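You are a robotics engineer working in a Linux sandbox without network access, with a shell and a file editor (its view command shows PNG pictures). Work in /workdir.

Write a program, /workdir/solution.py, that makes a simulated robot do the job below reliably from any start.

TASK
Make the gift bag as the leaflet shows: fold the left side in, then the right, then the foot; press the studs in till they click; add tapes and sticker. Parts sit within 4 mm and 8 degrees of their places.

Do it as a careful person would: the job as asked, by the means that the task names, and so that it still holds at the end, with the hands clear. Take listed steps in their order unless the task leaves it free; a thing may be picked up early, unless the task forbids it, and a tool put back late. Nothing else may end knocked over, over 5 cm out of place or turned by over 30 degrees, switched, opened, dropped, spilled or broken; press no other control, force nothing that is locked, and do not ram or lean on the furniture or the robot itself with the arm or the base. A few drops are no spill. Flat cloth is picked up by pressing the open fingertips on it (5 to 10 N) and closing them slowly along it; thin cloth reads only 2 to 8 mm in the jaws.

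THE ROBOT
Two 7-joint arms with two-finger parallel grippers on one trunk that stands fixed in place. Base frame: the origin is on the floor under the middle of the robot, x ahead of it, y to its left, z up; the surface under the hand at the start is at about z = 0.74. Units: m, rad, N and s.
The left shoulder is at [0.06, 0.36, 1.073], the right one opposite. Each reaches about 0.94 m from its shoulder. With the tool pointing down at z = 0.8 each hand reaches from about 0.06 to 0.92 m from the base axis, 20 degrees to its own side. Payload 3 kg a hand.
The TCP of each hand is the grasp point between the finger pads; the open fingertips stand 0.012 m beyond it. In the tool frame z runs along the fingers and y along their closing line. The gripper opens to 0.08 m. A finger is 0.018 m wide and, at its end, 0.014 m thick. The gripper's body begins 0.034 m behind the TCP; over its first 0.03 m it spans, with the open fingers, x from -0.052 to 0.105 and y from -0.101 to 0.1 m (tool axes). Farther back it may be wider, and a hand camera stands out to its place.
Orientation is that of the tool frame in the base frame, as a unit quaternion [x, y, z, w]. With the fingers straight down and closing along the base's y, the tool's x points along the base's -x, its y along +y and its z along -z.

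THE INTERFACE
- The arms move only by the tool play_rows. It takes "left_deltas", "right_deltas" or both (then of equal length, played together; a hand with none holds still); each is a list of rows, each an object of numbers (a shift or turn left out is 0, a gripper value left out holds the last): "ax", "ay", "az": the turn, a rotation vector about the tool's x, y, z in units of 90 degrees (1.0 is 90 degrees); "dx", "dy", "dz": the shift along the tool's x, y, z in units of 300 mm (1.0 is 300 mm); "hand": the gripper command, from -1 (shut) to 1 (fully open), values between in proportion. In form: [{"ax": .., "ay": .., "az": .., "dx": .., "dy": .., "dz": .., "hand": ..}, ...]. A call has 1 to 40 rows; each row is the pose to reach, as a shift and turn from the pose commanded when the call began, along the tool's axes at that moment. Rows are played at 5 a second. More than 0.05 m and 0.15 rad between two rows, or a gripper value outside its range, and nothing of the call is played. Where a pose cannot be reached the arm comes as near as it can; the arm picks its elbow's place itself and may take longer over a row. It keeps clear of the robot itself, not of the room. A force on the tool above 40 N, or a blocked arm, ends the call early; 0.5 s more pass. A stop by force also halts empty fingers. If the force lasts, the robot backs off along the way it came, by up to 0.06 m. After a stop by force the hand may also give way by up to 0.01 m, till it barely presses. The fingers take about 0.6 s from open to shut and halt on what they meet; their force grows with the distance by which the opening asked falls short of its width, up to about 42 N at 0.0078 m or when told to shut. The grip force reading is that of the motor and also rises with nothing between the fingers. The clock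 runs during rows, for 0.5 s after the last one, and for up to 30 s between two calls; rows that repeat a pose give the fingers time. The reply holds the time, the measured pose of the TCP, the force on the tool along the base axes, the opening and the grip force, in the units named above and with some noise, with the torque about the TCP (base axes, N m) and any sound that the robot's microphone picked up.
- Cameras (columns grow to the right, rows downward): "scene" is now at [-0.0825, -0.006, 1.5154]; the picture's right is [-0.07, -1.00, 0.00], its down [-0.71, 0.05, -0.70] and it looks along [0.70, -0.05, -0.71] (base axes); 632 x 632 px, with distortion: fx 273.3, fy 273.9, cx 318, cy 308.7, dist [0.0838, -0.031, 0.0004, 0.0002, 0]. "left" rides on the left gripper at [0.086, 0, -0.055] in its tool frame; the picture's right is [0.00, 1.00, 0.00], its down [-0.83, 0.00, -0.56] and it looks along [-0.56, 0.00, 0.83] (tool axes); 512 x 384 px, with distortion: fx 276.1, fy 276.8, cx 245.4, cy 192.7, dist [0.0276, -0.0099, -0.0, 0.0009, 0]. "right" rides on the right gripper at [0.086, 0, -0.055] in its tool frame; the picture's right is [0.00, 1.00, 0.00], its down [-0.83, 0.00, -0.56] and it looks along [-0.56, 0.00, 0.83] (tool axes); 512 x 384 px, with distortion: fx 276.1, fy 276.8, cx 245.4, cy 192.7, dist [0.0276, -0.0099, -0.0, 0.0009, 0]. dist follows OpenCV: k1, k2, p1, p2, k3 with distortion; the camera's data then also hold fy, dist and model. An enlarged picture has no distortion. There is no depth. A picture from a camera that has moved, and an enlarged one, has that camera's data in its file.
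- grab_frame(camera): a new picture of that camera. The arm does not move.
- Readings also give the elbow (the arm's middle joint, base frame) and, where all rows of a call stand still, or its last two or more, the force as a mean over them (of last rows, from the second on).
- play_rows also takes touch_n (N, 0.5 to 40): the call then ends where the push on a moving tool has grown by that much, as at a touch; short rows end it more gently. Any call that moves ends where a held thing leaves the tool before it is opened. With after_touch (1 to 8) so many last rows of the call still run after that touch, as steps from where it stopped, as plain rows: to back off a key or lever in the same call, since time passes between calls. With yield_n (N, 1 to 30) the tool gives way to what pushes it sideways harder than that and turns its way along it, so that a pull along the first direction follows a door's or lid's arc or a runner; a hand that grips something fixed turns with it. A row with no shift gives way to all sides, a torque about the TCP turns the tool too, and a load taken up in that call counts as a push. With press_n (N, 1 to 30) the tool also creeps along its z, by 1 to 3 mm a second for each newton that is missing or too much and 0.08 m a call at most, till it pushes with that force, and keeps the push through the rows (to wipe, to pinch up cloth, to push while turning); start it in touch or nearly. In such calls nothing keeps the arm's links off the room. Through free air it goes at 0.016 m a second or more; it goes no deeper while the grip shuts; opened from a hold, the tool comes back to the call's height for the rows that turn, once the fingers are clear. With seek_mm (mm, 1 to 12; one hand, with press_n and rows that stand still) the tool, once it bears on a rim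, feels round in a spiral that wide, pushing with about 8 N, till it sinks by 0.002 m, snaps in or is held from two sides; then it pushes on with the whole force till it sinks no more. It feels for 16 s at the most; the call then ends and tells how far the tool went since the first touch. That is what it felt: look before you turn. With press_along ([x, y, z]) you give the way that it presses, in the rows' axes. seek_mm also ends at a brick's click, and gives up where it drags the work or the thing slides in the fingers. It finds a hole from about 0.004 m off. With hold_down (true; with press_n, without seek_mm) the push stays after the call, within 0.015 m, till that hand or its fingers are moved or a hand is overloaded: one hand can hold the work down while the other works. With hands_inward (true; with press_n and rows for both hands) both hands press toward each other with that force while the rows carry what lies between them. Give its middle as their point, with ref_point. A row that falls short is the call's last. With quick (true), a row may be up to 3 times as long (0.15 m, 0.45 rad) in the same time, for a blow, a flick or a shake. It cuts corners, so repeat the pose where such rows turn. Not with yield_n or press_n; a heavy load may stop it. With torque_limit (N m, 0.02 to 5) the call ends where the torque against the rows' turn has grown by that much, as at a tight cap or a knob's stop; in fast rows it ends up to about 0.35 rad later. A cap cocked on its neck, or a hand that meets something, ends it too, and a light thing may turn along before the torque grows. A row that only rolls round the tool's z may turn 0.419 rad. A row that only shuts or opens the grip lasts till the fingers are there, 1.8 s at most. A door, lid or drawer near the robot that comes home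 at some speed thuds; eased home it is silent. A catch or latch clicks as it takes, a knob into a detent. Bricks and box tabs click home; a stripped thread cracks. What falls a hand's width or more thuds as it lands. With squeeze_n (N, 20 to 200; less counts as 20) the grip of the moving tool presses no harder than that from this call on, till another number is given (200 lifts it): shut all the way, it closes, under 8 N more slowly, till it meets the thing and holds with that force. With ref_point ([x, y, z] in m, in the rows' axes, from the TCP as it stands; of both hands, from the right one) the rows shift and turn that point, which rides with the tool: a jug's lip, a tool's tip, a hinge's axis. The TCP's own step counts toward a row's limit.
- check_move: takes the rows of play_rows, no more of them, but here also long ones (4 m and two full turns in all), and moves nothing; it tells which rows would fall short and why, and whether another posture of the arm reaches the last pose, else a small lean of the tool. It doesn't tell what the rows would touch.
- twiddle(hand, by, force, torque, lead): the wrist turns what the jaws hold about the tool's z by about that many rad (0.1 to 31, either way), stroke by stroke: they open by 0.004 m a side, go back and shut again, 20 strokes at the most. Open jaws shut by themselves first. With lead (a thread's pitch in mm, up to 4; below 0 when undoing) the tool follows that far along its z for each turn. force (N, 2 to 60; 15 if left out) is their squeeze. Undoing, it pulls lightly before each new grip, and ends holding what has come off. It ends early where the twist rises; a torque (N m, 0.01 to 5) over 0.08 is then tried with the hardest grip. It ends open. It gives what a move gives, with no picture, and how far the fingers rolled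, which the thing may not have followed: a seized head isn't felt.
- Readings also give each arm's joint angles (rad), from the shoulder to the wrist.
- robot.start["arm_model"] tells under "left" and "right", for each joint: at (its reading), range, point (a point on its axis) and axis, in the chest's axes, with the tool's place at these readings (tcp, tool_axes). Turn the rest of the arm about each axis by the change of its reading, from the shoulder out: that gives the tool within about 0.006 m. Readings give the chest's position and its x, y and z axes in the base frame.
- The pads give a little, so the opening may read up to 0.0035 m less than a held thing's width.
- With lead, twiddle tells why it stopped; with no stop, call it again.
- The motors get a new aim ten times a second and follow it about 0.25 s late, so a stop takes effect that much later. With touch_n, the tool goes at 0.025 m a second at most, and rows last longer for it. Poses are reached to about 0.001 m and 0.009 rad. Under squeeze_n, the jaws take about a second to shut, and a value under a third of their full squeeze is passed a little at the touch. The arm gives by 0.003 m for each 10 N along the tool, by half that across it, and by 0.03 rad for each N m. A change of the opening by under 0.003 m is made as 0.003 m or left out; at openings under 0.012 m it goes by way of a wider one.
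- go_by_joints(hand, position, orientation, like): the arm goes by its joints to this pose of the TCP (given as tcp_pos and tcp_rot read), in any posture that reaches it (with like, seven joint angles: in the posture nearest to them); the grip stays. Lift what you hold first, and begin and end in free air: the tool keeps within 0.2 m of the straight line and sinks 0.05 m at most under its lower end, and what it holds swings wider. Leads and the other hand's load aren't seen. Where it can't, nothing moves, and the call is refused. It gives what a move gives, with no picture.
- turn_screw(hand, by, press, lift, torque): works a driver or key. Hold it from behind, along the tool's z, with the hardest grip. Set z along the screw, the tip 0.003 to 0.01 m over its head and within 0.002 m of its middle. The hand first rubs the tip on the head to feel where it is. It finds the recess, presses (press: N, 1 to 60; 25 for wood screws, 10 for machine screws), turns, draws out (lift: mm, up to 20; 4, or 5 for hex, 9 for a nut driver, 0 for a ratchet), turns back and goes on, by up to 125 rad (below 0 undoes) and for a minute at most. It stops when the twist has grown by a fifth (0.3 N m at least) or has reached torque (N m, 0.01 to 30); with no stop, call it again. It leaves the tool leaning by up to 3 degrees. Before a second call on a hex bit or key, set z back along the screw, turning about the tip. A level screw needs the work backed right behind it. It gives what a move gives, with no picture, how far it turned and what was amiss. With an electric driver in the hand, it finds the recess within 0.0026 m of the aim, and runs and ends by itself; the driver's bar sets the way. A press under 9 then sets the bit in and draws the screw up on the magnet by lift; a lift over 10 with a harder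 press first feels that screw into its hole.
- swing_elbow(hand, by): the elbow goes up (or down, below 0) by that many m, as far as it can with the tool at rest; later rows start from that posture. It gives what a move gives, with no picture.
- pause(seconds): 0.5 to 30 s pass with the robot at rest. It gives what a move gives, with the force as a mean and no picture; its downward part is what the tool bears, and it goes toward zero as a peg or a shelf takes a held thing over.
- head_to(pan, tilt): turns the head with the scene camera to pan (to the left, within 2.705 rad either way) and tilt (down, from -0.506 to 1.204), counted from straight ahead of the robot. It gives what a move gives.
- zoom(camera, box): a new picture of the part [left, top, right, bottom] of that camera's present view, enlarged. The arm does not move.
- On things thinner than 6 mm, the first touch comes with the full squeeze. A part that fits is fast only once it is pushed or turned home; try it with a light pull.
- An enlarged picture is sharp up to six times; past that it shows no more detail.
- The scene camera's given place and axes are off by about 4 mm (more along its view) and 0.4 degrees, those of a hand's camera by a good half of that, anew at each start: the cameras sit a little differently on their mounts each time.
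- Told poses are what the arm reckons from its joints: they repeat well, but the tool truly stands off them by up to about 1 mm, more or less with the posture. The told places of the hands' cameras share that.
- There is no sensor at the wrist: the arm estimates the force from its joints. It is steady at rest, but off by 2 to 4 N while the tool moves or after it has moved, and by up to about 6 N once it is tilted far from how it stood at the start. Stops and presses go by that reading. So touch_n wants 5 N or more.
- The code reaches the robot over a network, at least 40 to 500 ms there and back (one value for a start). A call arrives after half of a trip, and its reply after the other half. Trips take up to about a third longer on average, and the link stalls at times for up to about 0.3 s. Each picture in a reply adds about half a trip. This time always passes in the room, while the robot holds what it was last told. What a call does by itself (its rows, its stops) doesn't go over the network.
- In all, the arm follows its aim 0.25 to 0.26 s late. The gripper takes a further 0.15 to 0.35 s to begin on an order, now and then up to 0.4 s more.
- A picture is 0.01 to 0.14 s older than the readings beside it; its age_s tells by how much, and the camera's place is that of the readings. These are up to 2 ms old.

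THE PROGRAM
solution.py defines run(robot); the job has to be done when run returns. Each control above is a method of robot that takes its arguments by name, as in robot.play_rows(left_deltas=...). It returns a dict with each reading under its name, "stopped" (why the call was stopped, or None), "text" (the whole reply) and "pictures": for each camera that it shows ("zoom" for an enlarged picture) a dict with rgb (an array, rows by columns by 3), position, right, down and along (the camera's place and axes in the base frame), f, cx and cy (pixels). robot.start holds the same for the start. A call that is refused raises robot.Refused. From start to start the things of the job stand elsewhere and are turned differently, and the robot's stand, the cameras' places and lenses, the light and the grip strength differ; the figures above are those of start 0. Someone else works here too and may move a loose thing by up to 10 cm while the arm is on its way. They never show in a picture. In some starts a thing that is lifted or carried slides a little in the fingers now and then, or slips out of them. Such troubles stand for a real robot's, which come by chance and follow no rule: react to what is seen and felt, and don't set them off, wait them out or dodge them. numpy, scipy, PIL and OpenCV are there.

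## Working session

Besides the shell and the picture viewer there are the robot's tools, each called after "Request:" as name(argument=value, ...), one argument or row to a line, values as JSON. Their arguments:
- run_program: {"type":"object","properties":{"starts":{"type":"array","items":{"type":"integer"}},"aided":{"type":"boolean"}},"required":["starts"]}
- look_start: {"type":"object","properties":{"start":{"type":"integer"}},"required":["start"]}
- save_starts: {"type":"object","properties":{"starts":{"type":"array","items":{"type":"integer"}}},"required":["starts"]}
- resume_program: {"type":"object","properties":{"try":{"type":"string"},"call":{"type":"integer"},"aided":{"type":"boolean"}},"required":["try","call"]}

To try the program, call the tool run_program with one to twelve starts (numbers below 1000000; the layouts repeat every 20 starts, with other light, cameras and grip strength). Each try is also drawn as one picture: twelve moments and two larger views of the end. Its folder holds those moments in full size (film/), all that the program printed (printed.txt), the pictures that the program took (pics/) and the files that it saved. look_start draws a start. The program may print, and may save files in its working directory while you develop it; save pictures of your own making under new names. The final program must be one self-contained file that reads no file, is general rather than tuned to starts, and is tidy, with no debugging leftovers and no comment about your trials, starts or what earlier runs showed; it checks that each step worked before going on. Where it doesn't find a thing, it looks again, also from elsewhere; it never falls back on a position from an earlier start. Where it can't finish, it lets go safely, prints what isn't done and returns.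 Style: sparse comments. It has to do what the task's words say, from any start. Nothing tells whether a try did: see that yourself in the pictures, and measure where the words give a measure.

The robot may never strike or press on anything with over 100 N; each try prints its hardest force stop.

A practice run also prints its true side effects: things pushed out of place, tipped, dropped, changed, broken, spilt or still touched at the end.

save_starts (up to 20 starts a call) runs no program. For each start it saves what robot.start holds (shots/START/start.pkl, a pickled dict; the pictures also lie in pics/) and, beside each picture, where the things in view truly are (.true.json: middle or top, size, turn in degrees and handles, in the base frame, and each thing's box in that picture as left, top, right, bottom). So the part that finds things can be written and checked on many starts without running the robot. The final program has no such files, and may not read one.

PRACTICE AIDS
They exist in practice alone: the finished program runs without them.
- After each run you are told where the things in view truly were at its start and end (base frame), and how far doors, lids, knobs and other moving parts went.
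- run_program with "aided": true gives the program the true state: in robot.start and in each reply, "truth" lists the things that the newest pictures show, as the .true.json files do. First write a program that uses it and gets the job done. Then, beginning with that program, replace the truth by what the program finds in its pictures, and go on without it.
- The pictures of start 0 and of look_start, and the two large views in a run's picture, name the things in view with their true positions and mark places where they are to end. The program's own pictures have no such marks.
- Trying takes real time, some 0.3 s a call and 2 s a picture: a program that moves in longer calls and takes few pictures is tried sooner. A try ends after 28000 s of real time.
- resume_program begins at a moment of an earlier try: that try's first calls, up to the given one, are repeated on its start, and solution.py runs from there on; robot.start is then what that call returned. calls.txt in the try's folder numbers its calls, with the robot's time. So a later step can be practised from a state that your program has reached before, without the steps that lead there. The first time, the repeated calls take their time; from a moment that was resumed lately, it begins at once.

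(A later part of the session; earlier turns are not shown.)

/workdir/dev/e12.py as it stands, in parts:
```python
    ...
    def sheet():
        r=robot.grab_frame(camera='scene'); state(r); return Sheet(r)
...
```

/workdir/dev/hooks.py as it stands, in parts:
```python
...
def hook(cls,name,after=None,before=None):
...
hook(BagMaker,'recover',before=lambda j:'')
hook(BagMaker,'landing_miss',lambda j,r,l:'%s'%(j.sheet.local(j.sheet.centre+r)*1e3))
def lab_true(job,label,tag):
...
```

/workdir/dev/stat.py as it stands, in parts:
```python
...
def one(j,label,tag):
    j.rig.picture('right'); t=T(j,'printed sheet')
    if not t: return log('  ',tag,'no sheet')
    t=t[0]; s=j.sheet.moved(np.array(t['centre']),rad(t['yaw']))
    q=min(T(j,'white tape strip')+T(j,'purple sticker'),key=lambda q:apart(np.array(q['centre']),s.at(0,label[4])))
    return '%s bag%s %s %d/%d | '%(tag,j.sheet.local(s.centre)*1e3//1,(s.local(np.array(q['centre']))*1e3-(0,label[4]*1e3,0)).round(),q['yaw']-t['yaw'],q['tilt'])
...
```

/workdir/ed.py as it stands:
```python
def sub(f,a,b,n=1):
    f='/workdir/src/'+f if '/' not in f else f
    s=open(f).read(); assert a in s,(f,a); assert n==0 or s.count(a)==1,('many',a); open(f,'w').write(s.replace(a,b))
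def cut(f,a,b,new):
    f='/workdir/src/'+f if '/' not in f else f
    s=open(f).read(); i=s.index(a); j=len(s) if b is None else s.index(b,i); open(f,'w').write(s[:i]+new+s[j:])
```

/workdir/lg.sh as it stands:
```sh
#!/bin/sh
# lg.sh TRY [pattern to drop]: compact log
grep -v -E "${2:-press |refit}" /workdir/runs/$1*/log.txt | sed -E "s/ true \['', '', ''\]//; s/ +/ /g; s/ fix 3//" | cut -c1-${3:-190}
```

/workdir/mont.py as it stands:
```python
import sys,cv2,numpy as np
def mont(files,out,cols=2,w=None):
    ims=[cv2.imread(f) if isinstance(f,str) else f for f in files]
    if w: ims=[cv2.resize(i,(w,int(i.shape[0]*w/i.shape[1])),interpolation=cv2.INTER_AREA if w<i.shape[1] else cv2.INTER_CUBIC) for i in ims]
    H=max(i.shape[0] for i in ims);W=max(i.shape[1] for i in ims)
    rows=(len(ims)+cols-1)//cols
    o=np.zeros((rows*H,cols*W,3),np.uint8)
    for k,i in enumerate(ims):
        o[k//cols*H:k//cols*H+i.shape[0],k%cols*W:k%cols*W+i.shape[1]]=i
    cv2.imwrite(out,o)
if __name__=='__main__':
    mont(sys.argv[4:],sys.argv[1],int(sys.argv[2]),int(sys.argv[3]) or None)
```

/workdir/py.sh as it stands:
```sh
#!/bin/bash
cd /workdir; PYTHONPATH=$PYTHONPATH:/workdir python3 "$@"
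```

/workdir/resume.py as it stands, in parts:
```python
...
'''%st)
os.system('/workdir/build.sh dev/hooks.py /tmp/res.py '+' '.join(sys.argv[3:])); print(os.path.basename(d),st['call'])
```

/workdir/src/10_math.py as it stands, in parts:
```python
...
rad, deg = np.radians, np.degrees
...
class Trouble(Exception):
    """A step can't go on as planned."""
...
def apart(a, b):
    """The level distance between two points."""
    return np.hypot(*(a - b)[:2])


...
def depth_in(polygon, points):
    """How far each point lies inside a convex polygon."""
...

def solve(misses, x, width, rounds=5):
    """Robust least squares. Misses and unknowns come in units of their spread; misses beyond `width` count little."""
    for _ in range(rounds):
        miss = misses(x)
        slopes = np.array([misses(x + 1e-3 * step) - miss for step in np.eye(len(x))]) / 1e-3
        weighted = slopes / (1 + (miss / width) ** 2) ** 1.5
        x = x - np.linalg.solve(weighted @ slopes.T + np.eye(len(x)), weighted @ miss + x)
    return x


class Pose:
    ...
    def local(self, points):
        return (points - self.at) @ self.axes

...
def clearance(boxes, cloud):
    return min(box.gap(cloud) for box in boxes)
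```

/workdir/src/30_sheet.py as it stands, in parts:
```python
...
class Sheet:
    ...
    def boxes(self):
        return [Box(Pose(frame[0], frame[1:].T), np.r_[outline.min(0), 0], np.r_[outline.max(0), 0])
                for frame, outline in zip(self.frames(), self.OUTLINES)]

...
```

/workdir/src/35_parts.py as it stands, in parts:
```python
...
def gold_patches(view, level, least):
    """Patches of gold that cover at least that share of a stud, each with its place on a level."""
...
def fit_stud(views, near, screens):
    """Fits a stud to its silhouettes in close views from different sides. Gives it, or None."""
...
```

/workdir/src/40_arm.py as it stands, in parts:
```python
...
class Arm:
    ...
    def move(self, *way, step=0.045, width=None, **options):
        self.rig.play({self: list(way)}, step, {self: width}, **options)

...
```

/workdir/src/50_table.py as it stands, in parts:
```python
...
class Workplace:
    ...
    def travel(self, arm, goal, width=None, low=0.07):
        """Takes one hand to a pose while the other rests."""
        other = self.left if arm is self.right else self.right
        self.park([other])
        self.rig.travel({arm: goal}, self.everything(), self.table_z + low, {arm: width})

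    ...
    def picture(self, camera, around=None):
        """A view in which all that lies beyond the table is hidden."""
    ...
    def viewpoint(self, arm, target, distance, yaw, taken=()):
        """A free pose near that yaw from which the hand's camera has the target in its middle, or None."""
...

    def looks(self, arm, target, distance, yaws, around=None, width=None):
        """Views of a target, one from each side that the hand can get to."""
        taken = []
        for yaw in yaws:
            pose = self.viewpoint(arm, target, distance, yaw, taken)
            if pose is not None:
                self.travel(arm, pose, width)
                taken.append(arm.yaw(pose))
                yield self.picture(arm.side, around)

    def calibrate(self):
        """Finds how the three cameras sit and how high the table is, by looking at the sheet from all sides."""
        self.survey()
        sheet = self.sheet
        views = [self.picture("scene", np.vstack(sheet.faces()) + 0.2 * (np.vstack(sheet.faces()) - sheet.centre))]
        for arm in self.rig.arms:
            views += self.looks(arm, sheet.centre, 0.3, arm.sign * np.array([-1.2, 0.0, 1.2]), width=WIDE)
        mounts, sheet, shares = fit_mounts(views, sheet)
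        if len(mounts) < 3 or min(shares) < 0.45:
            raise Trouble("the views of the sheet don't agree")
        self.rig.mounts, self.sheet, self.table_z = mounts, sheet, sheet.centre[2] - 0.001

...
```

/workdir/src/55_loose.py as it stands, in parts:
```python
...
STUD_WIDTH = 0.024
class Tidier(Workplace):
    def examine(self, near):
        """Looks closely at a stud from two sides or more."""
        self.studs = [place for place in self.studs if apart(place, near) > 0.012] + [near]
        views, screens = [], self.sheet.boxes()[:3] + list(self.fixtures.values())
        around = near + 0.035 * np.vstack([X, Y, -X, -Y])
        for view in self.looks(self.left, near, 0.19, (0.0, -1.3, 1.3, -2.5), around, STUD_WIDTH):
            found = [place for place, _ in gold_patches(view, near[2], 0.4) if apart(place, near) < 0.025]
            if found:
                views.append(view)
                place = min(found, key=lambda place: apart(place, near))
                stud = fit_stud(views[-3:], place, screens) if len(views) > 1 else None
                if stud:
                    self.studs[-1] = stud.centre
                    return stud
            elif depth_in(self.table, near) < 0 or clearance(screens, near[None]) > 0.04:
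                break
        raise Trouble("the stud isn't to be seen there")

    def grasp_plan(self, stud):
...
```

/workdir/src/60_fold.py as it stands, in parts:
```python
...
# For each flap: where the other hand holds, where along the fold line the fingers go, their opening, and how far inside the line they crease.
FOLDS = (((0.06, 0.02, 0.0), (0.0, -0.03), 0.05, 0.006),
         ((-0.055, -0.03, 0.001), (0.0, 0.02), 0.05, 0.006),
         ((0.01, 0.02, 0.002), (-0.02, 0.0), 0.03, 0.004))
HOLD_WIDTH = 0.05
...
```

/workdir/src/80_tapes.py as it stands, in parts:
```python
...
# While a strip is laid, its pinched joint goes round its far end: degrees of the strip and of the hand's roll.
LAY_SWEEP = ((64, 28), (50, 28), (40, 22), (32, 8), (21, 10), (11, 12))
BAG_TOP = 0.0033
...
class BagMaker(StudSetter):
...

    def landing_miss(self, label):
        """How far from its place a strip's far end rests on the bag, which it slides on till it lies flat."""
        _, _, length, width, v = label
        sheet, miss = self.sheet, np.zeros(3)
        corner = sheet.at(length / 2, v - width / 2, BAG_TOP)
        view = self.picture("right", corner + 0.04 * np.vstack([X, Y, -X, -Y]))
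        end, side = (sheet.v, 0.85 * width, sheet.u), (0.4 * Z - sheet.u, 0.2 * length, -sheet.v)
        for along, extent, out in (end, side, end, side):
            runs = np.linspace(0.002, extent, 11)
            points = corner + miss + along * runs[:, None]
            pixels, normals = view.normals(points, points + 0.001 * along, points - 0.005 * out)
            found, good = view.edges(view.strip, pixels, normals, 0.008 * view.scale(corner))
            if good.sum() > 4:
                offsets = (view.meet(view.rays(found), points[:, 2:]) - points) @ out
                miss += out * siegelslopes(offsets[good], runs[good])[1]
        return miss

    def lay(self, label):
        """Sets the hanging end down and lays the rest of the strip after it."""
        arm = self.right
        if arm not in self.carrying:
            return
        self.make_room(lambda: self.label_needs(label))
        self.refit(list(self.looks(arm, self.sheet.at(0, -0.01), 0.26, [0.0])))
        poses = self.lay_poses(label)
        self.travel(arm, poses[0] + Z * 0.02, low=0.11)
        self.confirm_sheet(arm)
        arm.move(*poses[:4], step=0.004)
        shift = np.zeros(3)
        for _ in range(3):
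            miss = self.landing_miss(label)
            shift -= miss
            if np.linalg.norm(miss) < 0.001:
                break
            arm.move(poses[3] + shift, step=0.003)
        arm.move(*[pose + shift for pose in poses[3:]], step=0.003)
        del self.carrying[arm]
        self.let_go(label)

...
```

Request:
run_program(
  starts=[49,44,50,54],
  aided=true,
)

```text
start 49: the program crashed; ended at 167 s after 88 calls; force stops 1, the hardest at 40 N; side effects: sheet bag is still touched; sheet bag left is still touched; picture: runs/074_start49/film.png
truly, at the start (base frame, m): printed sheet middle [0.415, -0.027, 0.74], turned -89.0 degrees; white tape strip middle [0.445, -0.32, 0.785], turned -104.0 degrees; white tape strip middle [0.504, -0.334, 0.785], turned -104.0 degrees; purple sticker middle [0.567, -0.347, 0.786], turned -104.0 degrees; gold press stud middle [0.459, -0.019, 0.748], turned -160.0 degrees; gold press stud middle [0.46, 0.029, 0.748], turned -147.0 degrees; gold press stud middle [0.331, 0.319, 0.747], turned 147.0 degrees; leaflet middle [0.678, 0.041, 0.873], turned -86.0 degrees; printed sheet left flap middle [0.414, 0.097, 0.756], turned to 19.7 degrees (shut 180.0, open 0.0); tape strip holder middle [0.504, -0.355, 0.762], turned -104.0 degrees; stud holder middle [0.418, 0.29, 0.748], turned -90.0 degrees; printed sheet right flap middle [0.419, -0.151, 0.756], turned to 19.7 degrees (shut 180.0, open 0.0); printed sheet foot flap middle [0.287, -0.029, 0.751], turned to 32.0 degrees (shut 180.0, open 0.0)
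truly, at the end (base frame, m): printed sheet middle [0.417, -0.027, 0.74], turned -89.0 degrees; white tape strip middle [0.445, -0.32, 0.785], turned -104.0 degrees; white tape strip middle [0.504, -0.334, 0.785], turned -104.0 degrees; purple sticker middle [0.567, -0.347, 0.786], turned -104.0 degrees; gold press stud middle [0.461, 0.36, 0.747], turned -160.0 degrees; gold press stud middle [0.401, 0.36, 0.747], turned -156.0 degrees; gold press stud middle [0.331, 0.319, 0.747], turned 147.0 degrees; printed sheet left flap middle [0.418, 0.007, 0.742], turned to 179.3 degrees (shut 180.0, open 0.0); printed sheet right flap middle [0.42, -0.151, 0.756], turned to 19.6 degrees (shut 180.0, open 0.0); printed sheet foot flap middle [0.289, -0.03, 0.751], turned to 32.0 degrees (shut 180.0, open 0.0); stud holder middle [0.418, 0.29, 0.748], turned -90.0 degrees; leaflet middle [0.678, 0.041, 0.873], turned -86.0 degrees; tape strip holder middle [0.504, -0.355, 0.762], turned -104.0 degrees
truly, parts that move: printed sheet left flap turns from 180 (shut) to 0 (open) degrees: 19.7 at the start, 19.7 to 180.3 on the way, 179.3 at the end; printed sheet right flap turns from 180 (shut) to 0 (open) degrees: 19.7 at the start, 19.6 to 19.7 on the way, 19.6 at the end; printed sheet foot flap turns from 180 (shut) to 0 (open) degrees: 32 at the start, 32 to 32 on the way, 32 at the end
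Traceback (most recent call last):
  File "solution.py", line 1663, in run
    folder.press(t,force); j.rig.call('pause',seconds=1.0); a=ang(); f=folder.load
    ~~~~~~~~~~~~^^^^^^^^^
  File "solution.py", line 1589, in g
    r=f(self,*a,**k)
  File "solution.py", line 758, in press
    self.move(touch + Z * -depth, step=0.002)
    ~~~~~~~~~^^^^^^^^^^^^^^^^^^^^^^^^^^^^^^^^
  File "solution.py", line 1639, in mv0
    return _mv0(self,*a,**k)
  File "solution.py", line 745, in move
    self.rig.play({self: list(way)}, step, {self: width}, **options)
    ~~~~~~~~~~~~~^^^^^^^^^^^^^^^^^^^^^^^^^^^^^^^^^^^^^^^^^^^^^^^^^^^
  File "solution.py", line 812, in play
    raise Trouble(f"the move stopped ({stopped})")
<run_path>.Trouble: the move stopped (stopped in row 5 (left hand): the force on the tool passed its limit at 40 N (the readings are from after the stop); the commanded pose is now the measured one)

start 44: the program crashed; ended at 131 s after 81 calls; force stops 1, the hardest at 40 N; side effects: sheet bag is still touched; sheet bag left is still touched; picture: runs/074_start44/film.png
truly, at the start (base frame, m): printed sheet middle [0.562, 0.043, 0.74], turned -88.0 degrees; white tape strip middle [0.464, -0.299, 0.785], turned -120.0 degrees; white tape strip middle [0.516, -0.329, 0.785], turned -120.0 degrees; purple sticker middle [0.573, -0.36, 0.786], turned -120.0 degrees; gold press stud middle [0.484, 0.315, 0.747], turned 121.0 degrees; gold press stud middle [0.643, 0.352, 0.747], turned 152.0 degrees; gold press stud middle [0.661, 0.234, 0.747], turned -44.0 degrees; printed sheet right flap middle [0.569, -0.081, 0.756], turned to 19.7 degrees (shut 180.0, open 0.0); tape strip holder middle [0.51, -0.349, 0.762], turned -120.0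 degrees; stud holder middle [0.568, 0.29, 0.748], turned -90.0 degrees; printed sheet left flap middle [0.559, 0.166, 0.756], turned to 19.7 degrees (shut 180.0, open 0.0); printed sheet foot flap middle [0.435, 0.038, 0.751], turned to 32.0 degrees (shut 180.0, open 0.0); leaflet middle [0.826, -0.001, 0.873], turned -90.0 degrees
truly, at the end (base frame, m): printed sheet middle [0.565, 0.043, 0.74], turned -88.0 degrees; white tape strip middle [0.464, -0.299, 0.785], turned -120.0 degrees; white tape strip middle [0.516, -0.329, 0.785], turned -120.0 degrees; purple sticker middle [0.573, -0.36, 0.786], turned -120.0 degrees; gold press stud middle [0.484, 0.315, 0.747], turned 121.0 degrees; gold press stud middle [0.643, 0.352, 0.747], turned 152.0 degrees; gold press stud middle [0.7, 0.359, 0.747], turned 31.0 degrees; printed sheet left flap middle [0.565, 0.077, 0.742], turned to 180.0 degrees (shut 180.0, open 0.0); printed sheet right flap middle [0.571, -0.081, 0.756], turned to 19.6 degrees (shut 180.0, open 0.0); printed sheet foot flap middle [0.437, 0.038, 0.751], turned to 32.0 degrees (shut 180.0, open 0.0); stud holder middle [0.568, 0.29, 0.748], turned -90.0 degrees; leaflet middle [0.826, -0.001, 0.873], turned -90.0 degrees; tape strip holder middle [0.51, -0.349, 0.762], turned -120.0 degrees
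truly, parts that move: printed sheet right flap turns from 180 (shut) to 0 (open) degrees: 19.7 at the start, 19.6 to 19.7 on the way, 19.6 at the end; printed sheet left flap turns from 180 (shut) to 0 (open) degrees: 19.7 at the start, 19.7 to 180.3 on the way, 180 at the end; printed sheet foot flap turns from 180 (shut) to 0 (open) degrees: 32 at the start, 32 to 32 on the way, 32 at the end
Traceback (most recent call last):
  File "solution.py", line 1663, in run
    folder.press(t,force); j.rig.call('pause',seconds=1.0); a=ang(); f=folder.load
    ~~~~~~~~~~~~^^^^^^^^^
  File "solution.py", line 1589, in g
    r=f(self,*a,**k)
  File "solution.py", line 758, in press
    self.move(touch + Z * -depth, step=0.002)
    ~~~~~~~~~^^^^^^^^^^^^^^^^^^^^^^^^^^^^^^^^
  File "solution.py", line 1639, in mv0
    return _mv0(self,*a,**k)
  File "solution.py", line 745, in move
    self.rig.play({self: list(way)}, step, {self: width}, **options)
    ~~~~~~~~~~~~~^^^^^^^^^^^^^^^^^^^^^^^^^^^^^^^^^^^^^^^^^^^^^^^^^^^
  File "solution.py", line 812, in play
    raise Trouble(f"the move stopped ({stopped})")
<run_path>.Trouble: the move stopped (stopped in row 5 (left hand): the force on the tool passed its limit at 40 N (the readings are from after the stop); the commanded pose is now the measured one)

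start 50: the program ran to its end; ended at 261 s after 174 calls; force stops 0; side effects: none; picture: runs/074_start50/film.png
truly, at the start (base frame, m): printed sheet middle [0.393, 0.0, 0.74], turned -97.0 degrees; white tape strip middle [0.37, -0.305, 0.785], turned -98.0 degrees; white tape strip middle [0.43, -0.313, 0.785], turned -98.0 degrees; purple sticker middle [0.494, -0.32, 0.786], turned -98.0 degrees; gold press stud middle [0.483, 0.331, 0.747], turned 76.0 degrees; stud holder middle [0.418, 0.29, 0.748], turned -90.0 degrees; leaflet middle [0.681, 0.042, 0.873], turned -91.0 degrees; printed sheet left flap middle [0.409, 0.123, 0.756], turned to 19.7 degrees (shut 180.0, open 0.0); tape strip holder middle [0.432, -0.334, 0.762], turned -98.0 degrees; printed sheet right flap middle [0.38, -0.123, 0.756], turned to 19.7 degrees (shut 180.0, open 0.0); printed sheet foot flap middle [0.266, 0.016, 0.751], turned to 32.0 degrees (shut 180.0, open 0.0)
truly, at the end (base frame, m): printed sheet middle [0.434, 0.002, 0.74], turned -96.0 degrees; white tape strip middle [0.37, -0.305, 0.785], turned -98.0 degrees; white tape strip middle [0.43, -0.313, 0.785], turned -98.0 degrees; purple sticker middle [0.494, -0.32, 0.786], turned -98.0 degrees; gold press stud middle [0.442, 0.38, 0.747], turned -14.0 degrees; gold press stud middle [0.483, 0.331, 0.747], turned 76.0 degrees; gold press stud middle [0.387, 0.356, 0.747], turned -164.0 degrees; printed sheet right flap middle [0.431, -0.032, 0.744], turned to 179.4 degrees (shut 180.0, open 0.0); printed sheet foot flap middle [0.343, 0.012, 0.749], turned to 166.5 degrees (shut 180.0, open 0.0); printed sheet left flap middle [0.439, 0.036, 0.742], turned to 179.3 degrees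 (shut 180.0, open 0.0); leaflet middle [0.681, 0.042, 0.873], turned -91.0 degrees; tape strip holder middle [0.432, -0.334, 0.762], turned -98.0 degrees; stud holder middle [0.418, 0.29, 0.748], turned -90.0 degrees
truly, parts that move: printed sheet left flap turns from 180 (shut) to 0 (open) degrees: 19.7 at the start, 19.4 to 180.3 on the way, 179.3 at the end; printed sheet right flap turns from 180 (shut) to 0 (open) degrees: 19.7 at the start, 19 to 180.3 on the way, 179.4 at the end; printed sheet foot flap turns from 180 (shut) to 0 (open) degrees: 32 at the start, 32 to 180.3 on the way, 166.5 at the end

start 54: the program crashed; ended at 56 s after 32 calls; force stops 0; side effects: none; picture: runs/074_start54/film.png
truly, at the start (base frame, m): printed sheet middle [0.635, 0.012, 0.74], turned -91.0 degrees; white tape strip middle [0.553, -0.303, 0.785], turned -95.0 degrees; white tape strip middle [0.613, -0.309, 0.785], turned -95.0 degrees; purple sticker middle [0.678, -0.313, 0.786], turned -95.0 degrees; gold press stud middle [0.735, 0.142, 0.763], turned 159.0 degrees; gold press stud middle [0.528, 0.274, 0.747], turned -71.0 degrees; gold press stud middle [0.581, 0.278, 0.747], turned 110.0 degrees; tape strip holder middle [0.616, -0.329, 0.762], turned -95.0 degrees; stud holder middle [0.668, 0.29, 0.748], turned -90.0 degrees; printed sheet right flap middle [0.634, -0.112, 0.756], turned to 19.7 degrees (shut 180.0, open 0.0); printed sheet left flap middle [0.638, 0.136, 0.756], turned to 19.6 degrees (shut 180.0, open 0.0); printed sheet foot flap middle [0.507, 0.014, 0.751], turned to 32.0 degrees (shut 180.0, open 0.0)
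truly, at the end (base frame, m): printed sheet middle [0.635, 0.012, 0.74], turned -91.0 degrees; white tape strip middle [0.553, -0.303, 0.785], turned -95.0 degrees; white tape strip middle [0.613, -0.309, 0.785], turned -95.0 degrees; purple sticker middle [0.678, -0.313, 0.786], turned -95.0 degrees; gold press stud middle [0.735, 0.142, 0.763], turned 159.0 degrees; gold press stud middle [0.581, 0.278, 0.747], turned 110.0 degrees; printed sheet left flap middle [0.638, 0.136, 0.756], turned to 19.6 degrees (shut 180.0, open 0.0); stud holder middle [0.668, 0.29, 0.748], turned -90.0 degrees; leaflet middle [0.925, -0.012, 0.873], turned -92.0 degrees; printed sheet foot flap middle [0.507, 0.014, 0.751], turned to 32.0 degrees (shut 180.0, open 0.0); printed sheet right flap middle [0.634, -0.112, 0.756], turned to 19.7 degrees (shut 180.0, open 0.0); tape strip holder middle [0.616, -0.329, 0.762], turned -95.0 degrees
truly, parts that move: printed sheet right flap turns from 180 (shut) to 0 (open) degrees: 19.7 at the start, 19.7 to 19.7 on the way, 19.7 at the end; printed sheet left flap turns from 180 (shut) to 0 (open) degrees: 19.6 at the start, 19.6 to 19.6 on the way, 19.6 at the end; printed sheet foot flap turns from 180 (shut) to 0 (open) degrees: 32 at the start, 32 to 32 on the way, 32 at the end
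Traceback (most recent call last):
  File "solution.py", line 1649, in run
    j.survey(); j.make_room(lambda: j.fold_needs(flap))
                ~~~~~~~~~~~^^^^^^^^^^^^^^^^^^^^^^^^^^^^
  File "solution.py", line 1186, in make_room
    self.pick(self.examine(crowding[0]))
              ~~~~~~~~~~~~^^^^^^^^^^^^^
  File "solution.py", line 1589, in g
    r=f(self,*a,**k)
  File "solution.py", line 1075, in examine
    raise Trouble("the stud isn't to be seen there")
<run_path>.Trouble: the stud isn't to be seen there
```

```bash
cd /workdir && for s in 49 44 50; do echo == $s; grep -E "CR|press left|press right|!" runs/074_start$s/log.txt | cut -c1-110; done; ./lg.sh 074_start54; ls runs/074_start54/pics | tail -8
```

```text
== 49
  66   131  press right want 14 load 14.4 depth 4.8 sunk 0.1
  73   146  press left want 25 load 24.8 depth 9.2 sunk 0.1
CR flap 0 inset 14 true 13.6 f 25 pressed 180 after 141
  82   158  press left want 25 load 25.1 depth 9.4 sunk 0.2
CR flap 0 inset 12 true 11.5 f 25 pressed 180 after 142
   ! 88 [] stopped in row 5 (left hand): the force on the tool passed its limit at 40 N (the readings are from
== 44
  51    89  press right want 14 load 13.6 depth 6.4 sunk 0.1
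  58   103  press left want 25 load 25.2 depth 9.8 sunk 0.0
CR flap 0 inset 14 true 14.4 f 24 pressed 180 after 142
  66   113  press left want 25 load 23.3 depth 8.9 sunk 0.0
CR flap 0 inset 12 true 12.0 f 22 pressed 180 after 142
  75   124  press left want 25 load 23.8 depth 9.6 sunk 0.1
CR flap 0 inset 10 true 10.1 f 24 pressed 180 after 142
   ! 81 [] stopped in row 5 (left hand): the force on the tool passed its limit at 40 N (the readings are from
== 50
  32    60  press right want 15 load 12.4 depth 4.0 sunk -0.2
   ! 47 ["left hand out of reach, approached as far as the arm can: row 3 (row 3: the arm would meet the robot
  63   113  press right want 14 load 13.6 depth 4.8 sunk -0.3
  69   125  press left want 25 load 27.6 depth 8.3 sunk 0.7
CR flap 0 inset -1 true -2.9 f 27 pressed 146 after 144
  76   133  press left want 25 load 26.6 depth 6.4 sunk 0.2
CR flap 0 inset 0 true -1.4 f 26 pressed 146 after 143
  83   141  press left want 25 load 26.6 depth 6.1 sunk -0.2
CR flap 0 inset 1 true 1.0 f 26 pressed 180 after 174
 102   166  press left want 14 load 18.7 depth 4.7 sunk -0.4
 109   179  press right want 25 load 25.2 depth 8.4 sunk -0.8
CR flap 1 inset -1 true -0.4 f 25 pressed 146 after 143
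 118   188  press right want 25 load 25.0 depth 8.4 sunk -0.8
CR flap 1 inset 0 true 1.7 f 25 pressed 180 after 174
 136   217  press right want 14 load 12.5 depth 4.8 sunk -0.6
 142   227  press left want 25 load 25.4 depth 7.8 sunk -0.0
CR flap 2 inset -1 true -2.0 f 25 pressed 146 after 142
 150   235  press left want 25 load 23.6 depth 7.1 sunk -0.4
CR flap 2 inset 0 true -1.8 f 24 pressed 146 after 142
 158   244  press left want 25 load 26.7 depth 7.2 sunk -1.2
CR flap 2 inset 1 true -1.3 f 26 pressed 146 after 143
 166   252  press left want 25 load 25.1 depth 7.2 sunk -1.3
CR flap 2 inset 2 true 2.0 f 25 pressed 180 after 167
 5 4 survey S(0.634 0.011 -91) err [-1.5 -1.4 0. ] -0.0 ang [19. 19. 30.] studs [[581, 277], [527, 272], [751, 143]]
 19 29 calibrate S(0.635 0.012 -91) err [-0.4 0.2 0.4] 0.0 ang [20. 20. 32.] true ['19.6', '19.7', '32.0'] mounts {'left': [0.25, 0.32, -0.94, -0.53, -1.83, 2.86], 'right': [0.95, -0.65, -0.
 19 29 calibrate None
 22 34 survey S(0.634 0.012 -91) err [-0.9 -0.1 0.4] -0.0 ang [20. 20. 32.] studs [[584, 277], [528, 273], [751, 144]]
 24 34 survey S(0.634 0.012 -91) err [-0.8 -0. 0.4] -0.0 ang [20. 20. 32.] studs [[583, 278], [528, 273], [751, 144]]
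032_zoom.json
032_zoom.png
034_zoom.json
034_zoom.png
037_zoom.json
037_zoom.png
040_zoom.json
040_zoom.png
```

```bash
cd /workdir; python3 mont.py /tmp/a.png 4 400 runs/074_start54/pics/032_zoom.png runs/074_start54/pics/034_zoom.png runs/074_start54/pics/037_zoom.png runs/074_start54/pics/040_zoom.png; ls runs/074_start54/pics; cat runs/074_start54/calls.txt | tail -12 | cut -c1-150; ls dev; cat picio.py
```

```text
000_left.json
000_left.png
000_right.json
000_right.png
000_scene.json
000_scene.png
003_scene.json
003_scene.png
004_zoom.json
004_zoom.png
005_zoom.json
005_zoom.png
006_zoom.json
006_zoom.png
009_left.json
009_left.png
011_left.json
011_left.png
014_left.json
014_left.png
018_right.json
018_right.png
020_right.json
020_right.png
023_right.json
023_right.png
025_zoom.json
025_zoom.png
026_zoom.json
026_zoom.png
028_zoom.json
028_zoom.png
029_zoom.json
029_zoom.png
032_zoom.json
032_zoom.png
034_zoom.json
034_zoom.png
037_zoom.json
037_zoom.png
040_zoom.json
040_zoom.png
21 33.8 s zoom
22 35.4 s zoom
23 35.5 s zoom
24 37.0 s zoom
25 41.3 s play_rows
26 41.3 s zoom
27 44.4 s play_rows
28 44.5 s zoom
29 49.6 s play_rows
30 49.6 s zoom
31 56.3 s play_rows
32 56.4 s zoom
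allt.py
base.py
close.py
crease.py
cycles.py
e1.py
e10.py
e11.py
e12.py
e13.py
e14.py
e15.py
e16.py
e2.py
e3.py
e4.py
e5.py
e6.py
e7.py
e8.py
e9.py
hang.py
hangs.py
hooks.py
laytest.py
pre.py
putcyc.py
stat.py
trace.py
trace2.py
verb.py
import json,cv2,numpy as np
def load(path):
    j=json.load(open(path[:-4]+'.json'))
    p={k:(np.array(v) if isinstance(v,list) else v) for k,v in j.items()}
    p['rgb']=cv2.imread(path)[:,:,::-1].copy(); return p
```

View /tmp/a.png

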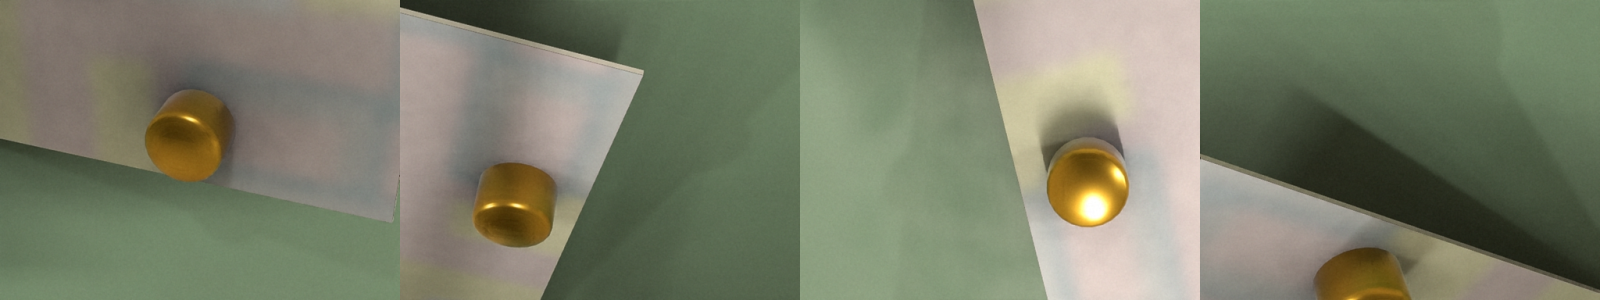

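```bash
cd /workdir && cat > /tmp/e.py <<'E'
from ed import *
sub('60_fold.py',"(0.0, -0.03), 0.05, 0.006)","(0.0, -0.03), 0.05, 0.004)")
sub('60_fold.py',"(0.0, 0.02), 0.05, 0.006)","(0.0, 0.02), 0.05, 0.0035)")
sub('60_fold.py',"(-0.02, 0.0), 0.03, 0.004)","(-0.02, 0.0), 0.03, 0.0037)")
sub('10_math.py','''def solve(misses''','''def crossing(eyes, points, guess):
    """Where the lines from the eyes through the points meet; near the guess where they leave it open."""
    across = [np.eye(3) - np.outer(ray, ray) for ray in map(unit, np.subtract(points, eyes))] + [0.01 * np.eye(3)]
    return np.linalg.solve(sum(across), sum(a @ point for a, point in zip(across, [*points, guess])))


def square(centre, half):
    return centre + half * np.vstack([X, Y, -X, -Y])


def solve(misses''')
cut('55_loose.py','        self.studs = [place for place in self.studs if apart(place, near) > 0.012] + [near]','        raise Trouble("the stud isn\'t to be seen there")','''        self.studs = [place for place in self.studs if apart(place, near) > 0.012] + [near]
        views, places, screens = [], [], self.sheet.boxes()[:3] + list(self.fixtures.values())
        for _ in self.viewpoints(self.left, near, 0.19, (0.0, -1.3, 1.3, -2.5), STUD_WIDTH):
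            view = self.picture("left", square(near, 0.04))
            found = [place for place, _ in gold_patches(view, near[2], 0.4) if apart(place, near) < 0.035]
            if found:
                views, places = views[-2:] + [view], places[-2:] + [min(found, key=lambda place: apart(place, near))]
                near = self.studs[-1] = crossing([view.eye.at for view in views], places, near)
                stud = fit_stud(views, near, screens) if len(views) > 1 else None
                if stud:
                    self.studs[-1] = stud.centre
                    return stud
            elif depth_in(self.table, near) < 0 or clearance(screens, near[None]) > 0.04:
                break
        self.studs.pop()
''')
cut('50_table.py','    def looks(self','    def calibrate','''    def viewpoints(self, arm, target, distance, yaws, width=None):
        """Takes a hand in turn to each side of a target that it can get to."""
        taken = []
        for yaw in yaws:
            pose = self.viewpoint(arm, target, distance, yaw, taken)
            if pose is not None:
                self.travel(arm, pose, width)
                taken.append(arm.yaw(pose))
                yield pose

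    def looks(self, arm, *arguments, **options):
        return (self.picture(arm.side) for _ in self.viewpoints(arm, *arguments, **options))

''')
sub('80_tapes.py',"((64, 28), (50, 28), (40, 22), (32, 8), (21, 10), (11, 12))","((64, 28), (55, 24), (46, 12), (32, 8), (21, 10), (11, 12))")
sub('80_tapes.py',"def landing_miss(self, label):","def landing_miss(self, label, stage):")
sub('80_tapes.py','''self.picture("right", corner + 0.04 * np.vstack([X, Y, -X, -Y]))''','''self.picture("right", square(corner, 0.04))''')
sub('80_tapes.py',"(0.4 * Z - sheet.u, 0.2 * length, -sheet.v)","(Z * np.tan(rad(LAY_SWEEP[stage][0] - 10)) - sheet.u, 0.2 * length, -sheet.v)")
cut('80_tapes.py',"        arm.move(*poses[:4], step=0.004)","        arm.move(*[pose + shift for pose in poses[3:]]",'''        arm.move(*poses[:3], step=0.004)
        # Most of a miss at the steep stage comes from the strip having crept out of the jaws.
        shift = poses[2].axes[:, 2] * -0.9 * (self.landing_miss(label, 2) @ self.sheet.u)
        arm.move(poses[2] + shift, poses[3] + shift, step=0.003)
        for _ in range(3):
            miss = self.landing_miss(label, 3)
            shift -= miss
            if np.linalg.norm(miss) < 0.001:
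                break
            arm.move(poses[3] + shift, step=0.003)
''')
sub('dev/hooks.py',"hook(BagMaker,'landing_miss',lambda j,r,l:'%s'%(j.sheet.local(j.sheet.centre+r)*1e3))","hook(BagMaker,'landing_miss',lambda j,r,l,s:'%d %s %s'%(s,j.sheet.local(j.sheet.centre+r)[:2]*1e3,one(j,l,'') if 'one' in globals() else ''))")
E
./py.sh /tmp/e.py; grep -n "looks(" src/*.py; ./build.sh dev/hooks.py dev/stat.py
```

```text
src/50_table.py:137:    def looks(self, arm, *arguments, **options):
src/50_table.py:146:            views += self.looks(arm, sheet.centre, 0.3, arm.sign * np.array([-1.2, 0.0, 1.2]), width=WIDE)
src/60_fold.py:97:            views = list(self.looks(self.left, self.sheet.at(0, -0.06), 0.26, (-0.9, 0.9), width=WIDE))
src/70_studs.py:13:            for view in self.looks(self.left, self.sheet.at(u, v), 0.32, (-1.3, 1.3), width=WIDE):
src/80_tapes.py:51:        for view in self.looks(arm, pose.at, 0.2, (yaw, yaw - 1.2), width=0.05):
src/80_tapes.py:88:        self.refit(list(self.looks(arm, self.sheet.at(0, -0.01), 0.26, [0.0])))
src/80_tapes.py:120:        for view in self.looks(self.right, self.sheet.at(0, label[4] / 2), 0.26, (0.0, 1.2), width=WIDE):
1683 solution.py
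```

Request:
run_program(
  starts=[54,47,49,59,53,56],
  aided=true,
)

```text
start 54: the program ran to its end; ended at 200 s after 106 calls; force stops 0; side effects: none; picture: runs/075_start54/film.png
truly, at the start (base frame, m): printed sheet middle [0.635, 0.012, 0.74], turned -91.0 degrees; white tape strip middle [0.553, -0.303, 0.785], turned -95.0 degrees; white tape strip middle [0.613, -0.309, 0.785], turned -95.0 degrees; purple sticker middle [0.678, -0.313, 0.786], turned -95.0 degrees; gold press stud middle [0.735, 0.142, 0.763], turned 159.0 degrees; gold press stud middle [0.528, 0.274, 0.747], turned -71.0 degrees; gold press stud middle [0.581, 0.278, 0.747], turned 110.0 degrees; tape strip holder middle [0.616, -0.329, 0.762], turned -95.0 degrees; stud holder middle [0.668, 0.29, 0.748], turned -90.0 degrees; printed sheet right flap middle [0.634, -0.112, 0.756], turned to 19.7 degrees (shut 180.0, open 0.0); printed sheet left flap middle [0.638, 0.136, 0.756], turned to 19.6 degrees (shut 180.0, open 0.0); printed sheet foot flap middle [0.507, 0.014, 0.751], turned to 32.0 degrees (shut 180.0, open 0.0)
truly, at the end (base frame, m): printed sheet middle [0.641, 0.226, 0.751], turned -90.0 degrees; white tape strip middle [0.553, -0.303, 0.785], turned -95.0 degrees; white tape strip middle [0.613, -0.309, 0.785], turned -95.0 degrees; purple sticker middle [0.678, -0.313, 0.786], turned -95.0 degrees; gold press stud middle [0.739, 0.356, 0.786], turned 160.0 degrees; gold press stud middle [0.528, 0.274, 0.747], turned -71.0 degrees; gold press stud middle [0.581, 0.278, 0.747], turned 110.0 degrees; printed sheet left flap middle [0.643, 0.348, 0.779], turned to 15.9 degrees (shut 180.0, open 0.0); tape strip holder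 middle [0.616, -0.329, 0.762], turned -95.0 degrees; printed sheet foot flap middle [0.513, 0.225, 0.761], turned to 32.0 degrees (shut 180.0, open 0.0)
truly, parts that move: printed sheet right flap turns from 180 (shut) to 0 (open) degrees: 19.7 at the start, 19.6 to 19.7 on the way, 19.6 at the end; printed sheet left flap turns from 180 (shut) to 0 (open) degrees: 19.6 at the start, 11.4 to 19.6 on the way, 15.9 at the end; printed sheet foot flap turns from 180 (shut) to 0 (open) degrees: 32 at the start, 32 to 32 on the way, 32 at the end
folding the left side: the stud isn't to be seen there
folding the left side: the stud isn't to be seen there
folding the left side: the stud isn't to be seen there
folding the left side: the stud isn't to be seen there
folding the left side: the stud isn't to be seen there
Not done: folding the left side; folding the right side; folding the foot; setting stud 1; setting stud 2; setting stud 3; taking the first tape; laying the first tape; smoothing the first tape; taking the second tape; laying the second tape; smoothing the second tape; taking the sticker; laying the sticker; smoothing the sticker

start 47: the program ran to its end; ended at 529 s after 351 calls; force stops 0; side effects: none; picture: runs/075_start47/film.png
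truly, at the start (base frame, m): printed sheet middle [0.399, 0.01, 0.74], turned -73.0 degrees; white tape strip middle [0.407, -0.236, 0.785], turned -95.0 degrees; white tape strip middle [0.467, -0.241, 0.785], turned -95.0 degrees; purple sticker middle [0.532, -0.244, 0.786], turned -95.0 degrees; gold press stud middle [0.427, 0.245, 0.747], turned 158.0 degrees; gold press stud middle [0.448, 0.069, 0.748], turned -63.0 degrees; gold press stud middle [0.475, 0.347, 0.747], turned -107.0 degrees; leaflet middle [0.682, 0.01, 0.873], turned -90.0 degrees; stud holder middle [0.418, 0.29, 0.748], turned -90.0 degrees; printed sheet left flap middle [0.365, 0.129, 0.756], turned to 19.7 degrees (shut 180.0, open 0.0); tape strip holder middle [0.47, -0.261, 0.762], turned -95.0 degrees; printed sheet right flap middle [0.437, -0.108, 0.756], turned to 19.7 degrees (shut 180.0, open 0.0); printed sheet foot flap middle [0.277, -0.027, 0.751], turned to 32.0 degrees (shut 180.0, open 0.0)
truly, at the end (base frame, m): printed sheet middle [0.446, 0.079, 0.74], turned -89.0 degrees; white tape strip middle [0.527, 0.08, 0.744], turned -90.0 degrees; white tape strip middle [0.412, 0.074, 0.744], turned -88.0 degrees; purple sticker middle [0.472, 0.079, 0.744], turned -89.0 degrees; gold press stud middle [0.357, 0.077, 0.749], turned -127.0 degrees; gold press stud middle [0.357, 0.132, 0.749], turned -64.0 degrees; gold press stud middle [0.358, 0.022, 0.749], turned -106.0 degrees; stud holder middle [0.418, 0.29, 0.748], turned -90.0 degrees; tape strip holder middle [0.471, -0.259, 0.762], turned -94.0 degrees
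truly, parts that move: printed sheet left flap turns from 180 (shut) to 0 (open) degrees: 19.7 at the start, 18.6 to 180.3 on the way, 179.6 at the end; printed sheet right flap turns from 180 (shut) to 0 (open) degrees: 19.7 at the start, 19.6 to 180.3 on the way, 179.7 at the end; printed sheet foot flap turns from 180 (shut) to 0 (open) degrees: 32 at the start, 32 to 180.3 on the way, 179.6 at the end
Not done: the first tape lies 4 mm and 1 degrees off

start 49: the program ran to its end; ended at 657 s after 344 calls; force stops 0; side effects: none; picture: runs/075_start49/film.png
truly, at the start (base frame, m): printed sheet middle [0.415, -0.027, 0.74], turned -89.0 degrees; white tape strip middle [0.445, -0.32, 0.785], turned -104.0 degrees; white tape strip middle [0.504, -0.334, 0.785], turned -104.0 degrees; purple sticker middle [0.567, -0.347, 0.786], turned -104.0 degrees; gold press stud middle [0.459, -0.019, 0.748], turned -160.0 degrees; gold press stud middle [0.46, 0.029, 0.748], turned -147.0 degrees; gold press stud middle [0.331, 0.319, 0.747], turned 147.0 degrees; leaflet middle [0.678, 0.041, 0.873], turned -86.0 degrees; printed sheet left flap middle [0.414, 0.097, 0.756], turned to 19.7 degrees (shut 180.0, open 0.0); tape strip holder middle [0.504, -0.355, 0.762], turned -104.0 degrees; stud holder middle [0.418, 0.29, 0.748], turned -90.0 degrees; printed sheet right flap middle [0.419, -0.151, 0.756], turned to 19.7 degrees (shut 180.0, open 0.0); printed sheet foot flap middle [0.287, -0.029, 0.751], turned to 32.0 degrees (shut 180.0, open 0.0)
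truly, at the end (base frame, m): printed sheet middle [0.414, 0.007, 0.74], turned -82.0 degrees; white tape strip middle [0.379, 0.005, 0.744], turned -82.0 degrees; white tape strip middle [0.494, 0.018, 0.744], turned -82.0 degrees; purple sticker middle [0.437, 0.01, 0.744], turned -82.0 degrees; gold press stud middle [0.333, -0.06, 0.749], turned -151.0 degrees; gold press stud middle [0.318, 0.048, 0.749], turned -154.0 degrees; gold press stud middle [0.326, -0.006, 0.749], turned 171.0 degrees; tape strip holder middle [0.504, -0.355, 0.762], turned -104.0 degrees; stud holder middle [0.418, 0.29, 0.748], turned -90.0 degrees
truly, parts that move: printed sheet left flap turns from 180 (shut) to 0 (open) degrees: 19.7 at the start, 19.7 to 180.3 on the way, 179.6 at the end; printed sheet right flap turns from 180 (shut) to 0 (open) degrees: 19.7 at the start, 19.7 to 180.3 on the way, 179.7 at the end; printed sheet foot flap turns from 180 (shut) to 0 (open) degrees: 32 at the start, 32 to 180.3 on the way, 179.6 at the end
The gift bag is made.

start 59: the program ran to its end; ended at 782 s after 390 calls; force stops 2, the hardest at 44 N; side effects: press stud on the floor; press stud does not stay where it was left; picture: runs/075_start59/film.png
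truly, at the start (base frame, m): printed sheet middle [0.522, -0.186, 0.74], turned -81.0 degrees; white tape strip middle [0.537, -0.45, 0.785], turned -66.0 degrees; white tape strip middle [0.592, -0.425, 0.785], turned -66.0 degrees; purple sticker middle [0.65, -0.396, 0.786], turned -66.0 degrees; gold press stud middle [0.521, -0.114, 0.748], turned -52.0 degrees; gold press stud middle [0.579, 0.007, 0.747], turned 65.0 degrees; printed sheet left flap middle [0.503, -0.064, 0.756], turned to 19.6 degrees (shut 180.0, open 0.0); stud holder middle [0.518, 0.19, 0.748], turned -90.0 degrees; tape strip holder middle [0.605, -0.441, 0.762], turned -66.0 degrees; printed sheet right flap middle [0.543, -0.308, 0.756], turned to 19.6 degrees (shut 180.0, open 0.0); printed sheet foot flap middle [0.396, -0.207, 0.751], turned to 32.0 degrees (shut 180.0, open 0.0); leaflet middle [0.777, -0.127, 0.873], turned -91.0 degrees
truly, at the end (base frame, m): printed sheet middle [0.493, -0.086, 0.74], turned -88.0 degrees; white tape strip middle [0.537, -0.45, 0.785], turned -66.0 degrees; white tape strip middle [0.592, -0.425, 0.785], turned -66.0 degrees; purple sticker middle [0.65, -0.396, 0.786], turned -66.0 degrees; gold press stud middle [0.404, -0.089, 0.749], turned 141.0 degrees; tape strip holder middle [0.605, -0.441, 0.762], turned -66.0 degrees
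truly, parts that move: printed sheet left flap turns from 180 (shut) to 0 (open) degrees: 19.6 at the start, 17.8 to 180.3 on the way, 179.6 at the end; printed sheet right flap turns from 180 (shut) to 0 (open) degrees: 19.6 at the start, 19.6 to 180.3 on the way, 179.7 at the end; printed sheet foot flap turns from 180 (shut) to 0 (open) degrees: 32 at the start, 32 to 180.3 on the way, 179.6 at the end
folding the left side: the move stopped (stopped in row 3 (left hand): the force on the tool passed its limit at 44 N (the readings are from after the stop); the commanded pose is now the measured one)
getting clear: the move stopped (stopped in row 3 (left hand): the force on the tool passed its limit at 44 N (the readings are from after the stop); the commanded pose is now the measured one)
setting stud 1: the stud isn't to be seen there
setting stud 2: no loose stud is to be seen
setting stud 2: no loose stud is to be seen
setting stud 2: no loose stud is to be seen
setting stud 2: no loose stud is to be seen
setting stud 2: no loose stud is to be seen
Not done: setting stud 2; setting stud 3; taking the first tape; laying the first tape; smoothing the first tape; taking the second tape; laying the second tape; smoothing the second tape; taking the sticker; laying the sticker; smoothing the sticker

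start 53: the program ran to its end; ended at 433 s after 271 calls; force stops 1, the hardest at 54 N; side effects: none; picture: runs/075_start53/film.png
truly, at the start (base frame, m): printed sheet middle [0.429, -0.097, 0.74], turned -98.0 degrees; white tape strip middle [0.426, -0.386, 0.785], turned -126.0 degrees; white tape strip middle [0.475, -0.422, 0.785], turned -126.0 degrees; purple sticker middle [0.529, -0.458, 0.786], turned -126.0 degrees; gold press stud middle [0.445, 0.17, 0.747], turned -78.0 degrees; gold press stud middle [0.594, -0.089, 0.747], turned 46.0 degrees; gold press stud middle [0.588, -0.131, 0.747], turned 168.0 degrees; printed sheet left flap middle [0.448, 0.025, 0.756], turned to 19.5 degrees (shut 180.0, open 0.0); tape strip holder middle [0.467, -0.441, 0.762], turned -126.0 degrees; printed sheet right flap middle [0.414, -0.22, 0.756], turned to 19.5 degrees (shut 180.0, open 0.0); stud holder middle [0.452, 0.202, 0.748], turned -126.0 degrees; leaflet middle [0.73, -0.129, 0.873], turned -91.0 degrees; printed sheet foot flap middle [0.303, -0.08, 0.751], turned to 32.0 degrees (shut 180.0, open 0.0)
truly, at the end (base frame, m): printed sheet middle [0.466, -0.249, 0.75], turned 92.0 degrees; white tape strip middle [0.427, -0.386, 0.785], turned -126.0 degrees; purple sticker middle [0.529, -0.458, 0.785], turned -126.0 degrees; gold press stud middle [0.374, -0.198, 0.747], turned 140.0 degrees; gold press stud middle [0.377, -0.253, 0.747], turned -44.0 degrees; gold press stud middle [0.379, -0.308, 0.747], turned -164.0 degrees; tape strip holder middle [0.467, -0.441, 0.762], turned -126.0 degrees; printed sheet left flap middle [0.469, -0.283, 0.748], turned to 179.6 degrees (shut 180.0, open 0.0);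 printed sheet foot flap middle [0.376, -0.253, 0.751], turned to 179.6 degrees (shut 180.0, open 0.0); printed sheet right flap middle [0.466, -0.215, 0.747], turned to 179.7 degrees (shut 180.0, open 0.0); stud holder middle [0.453, 0.203, 0.748], turned -126.0 degrees; box lid middle [0.63, 0.82, 0.897], turned -90.0 degrees
truly, parts that move: printed sheet left flap turns from 180 (shut) to 0 (open) degrees: 19.5 at the start, 19.5 to 180.3 on the way, 179.6 at the end; printed sheet right flap turns from 180 (shut) to 0 (open) degrees: 19.5 at the start, 19.5 to 180.3 on the way, 179.7 at the end; printed sheet foot flap turns from 180 (shut) to 0 (open) degrees: 32 at the start, 32 to 180.3 on the way, 179.6 at the end
setting stud 3: the move stopped (stopped in row 1 (left hand): the force on the tool passed its limit at 54 N (the readings are from after the stop); the commanded pose is now the measured one)
taking the second tape: the second tape isn't where it was
taking the second tape: the second tape isn't where it was
taking the second tape: the second tape isn't where it was
taking the second tape: the second tape isn't where it was
taking the second tape: the second tape isn't where it was
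Not done: the first tape lies 28 mm and 1 degrees off; taking the second tape; laying the second tape; smoothing the second tape; taking the sticker; laying the sticker; smoothing the sticker

start 56: the program ran to its end; ended at 604 s after 314 calls; force stops 0; side effects: none; picture: runs/075_start56/film.png
truly, at the start (base frame, m): printed sheet middle [0.394, -0.025, 0.74], turned -93.0 degrees; white tape strip middle [0.33, -0.246, 0.785], turned -89.0 degrees; white tape strip middle [0.39, -0.245, 0.785], turned -89.0 degrees; purple sticker middle [0.455, -0.241, 0.786], turned -89.0 degrees; gold press stud middle [0.524, 0.236, 0.747], turned -28.0 degrees; gold press stud middle [0.555, -0.029, 0.747], turned -130.0 degrees; tape strip holder middle [0.396, -0.264, 0.762], turned -89.0 degrees; printed sheet right flap middle [0.39, -0.149, 0.756], turned to 19.7 degrees (shut 180.0, open 0.0); leaflet middle [0.683, -0.013, 0.873], turned -91.0 degrees; stud holder middle [0.418, 0.24, 0.748], turned -90.0 degrees; printed sheet foot flap middle [0.266, -0.019, 0.751], turned to 32.0 degrees (shut 180.0, open 0.0); printed sheet left flap middle [0.401, 0.098, 0.756], turned to 19.7 degrees (shut 180.0, open 0.0)
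truly, at the end (base frame, m): printed sheet middle [0.395, 0.04, 0.74], turned -90.0 degrees; white tape strip middle [0.477, 0.04, 0.744], turned -91.0 degrees; white tape strip middle [0.363, 0.04, 0.744], turned -90.0 degrees; purple sticker middle [0.42, 0.04, 0.744], turned -90.0 degrees; gold press stud middle [0.306, -0.014, 0.749], turned -28.0 degrees; gold press stud middle [0.306, 0.041, 0.749], turned -131.0 degrees; gold press stud middle [0.306, 0.096, 0.749], turned 21.0 degrees; tape strip holder middle [0.396, -0.263, 0.762], turned -88.0 degrees; stud holder middle [0.418, 0.24, 0.748], turned -90.0 degrees
truly, parts that move: printed sheet right flap turns from 180 (shut) to 0 (open) degrees: 19.7 at the start, 19.7 to 180.3 on the way, 179.7 at the end; printed sheet foot flap turns from 180 (shut) to 0 (open) degrees: 32 at the start, 32 to 180.3 on the way, 179.6 at the end; printed sheet left flap turns from 180 (shut) to 0 (open) degrees: 19.7 at the start, 19.7 to 180.3 on the way, 179.6 at the end
The gift bag is made.
```

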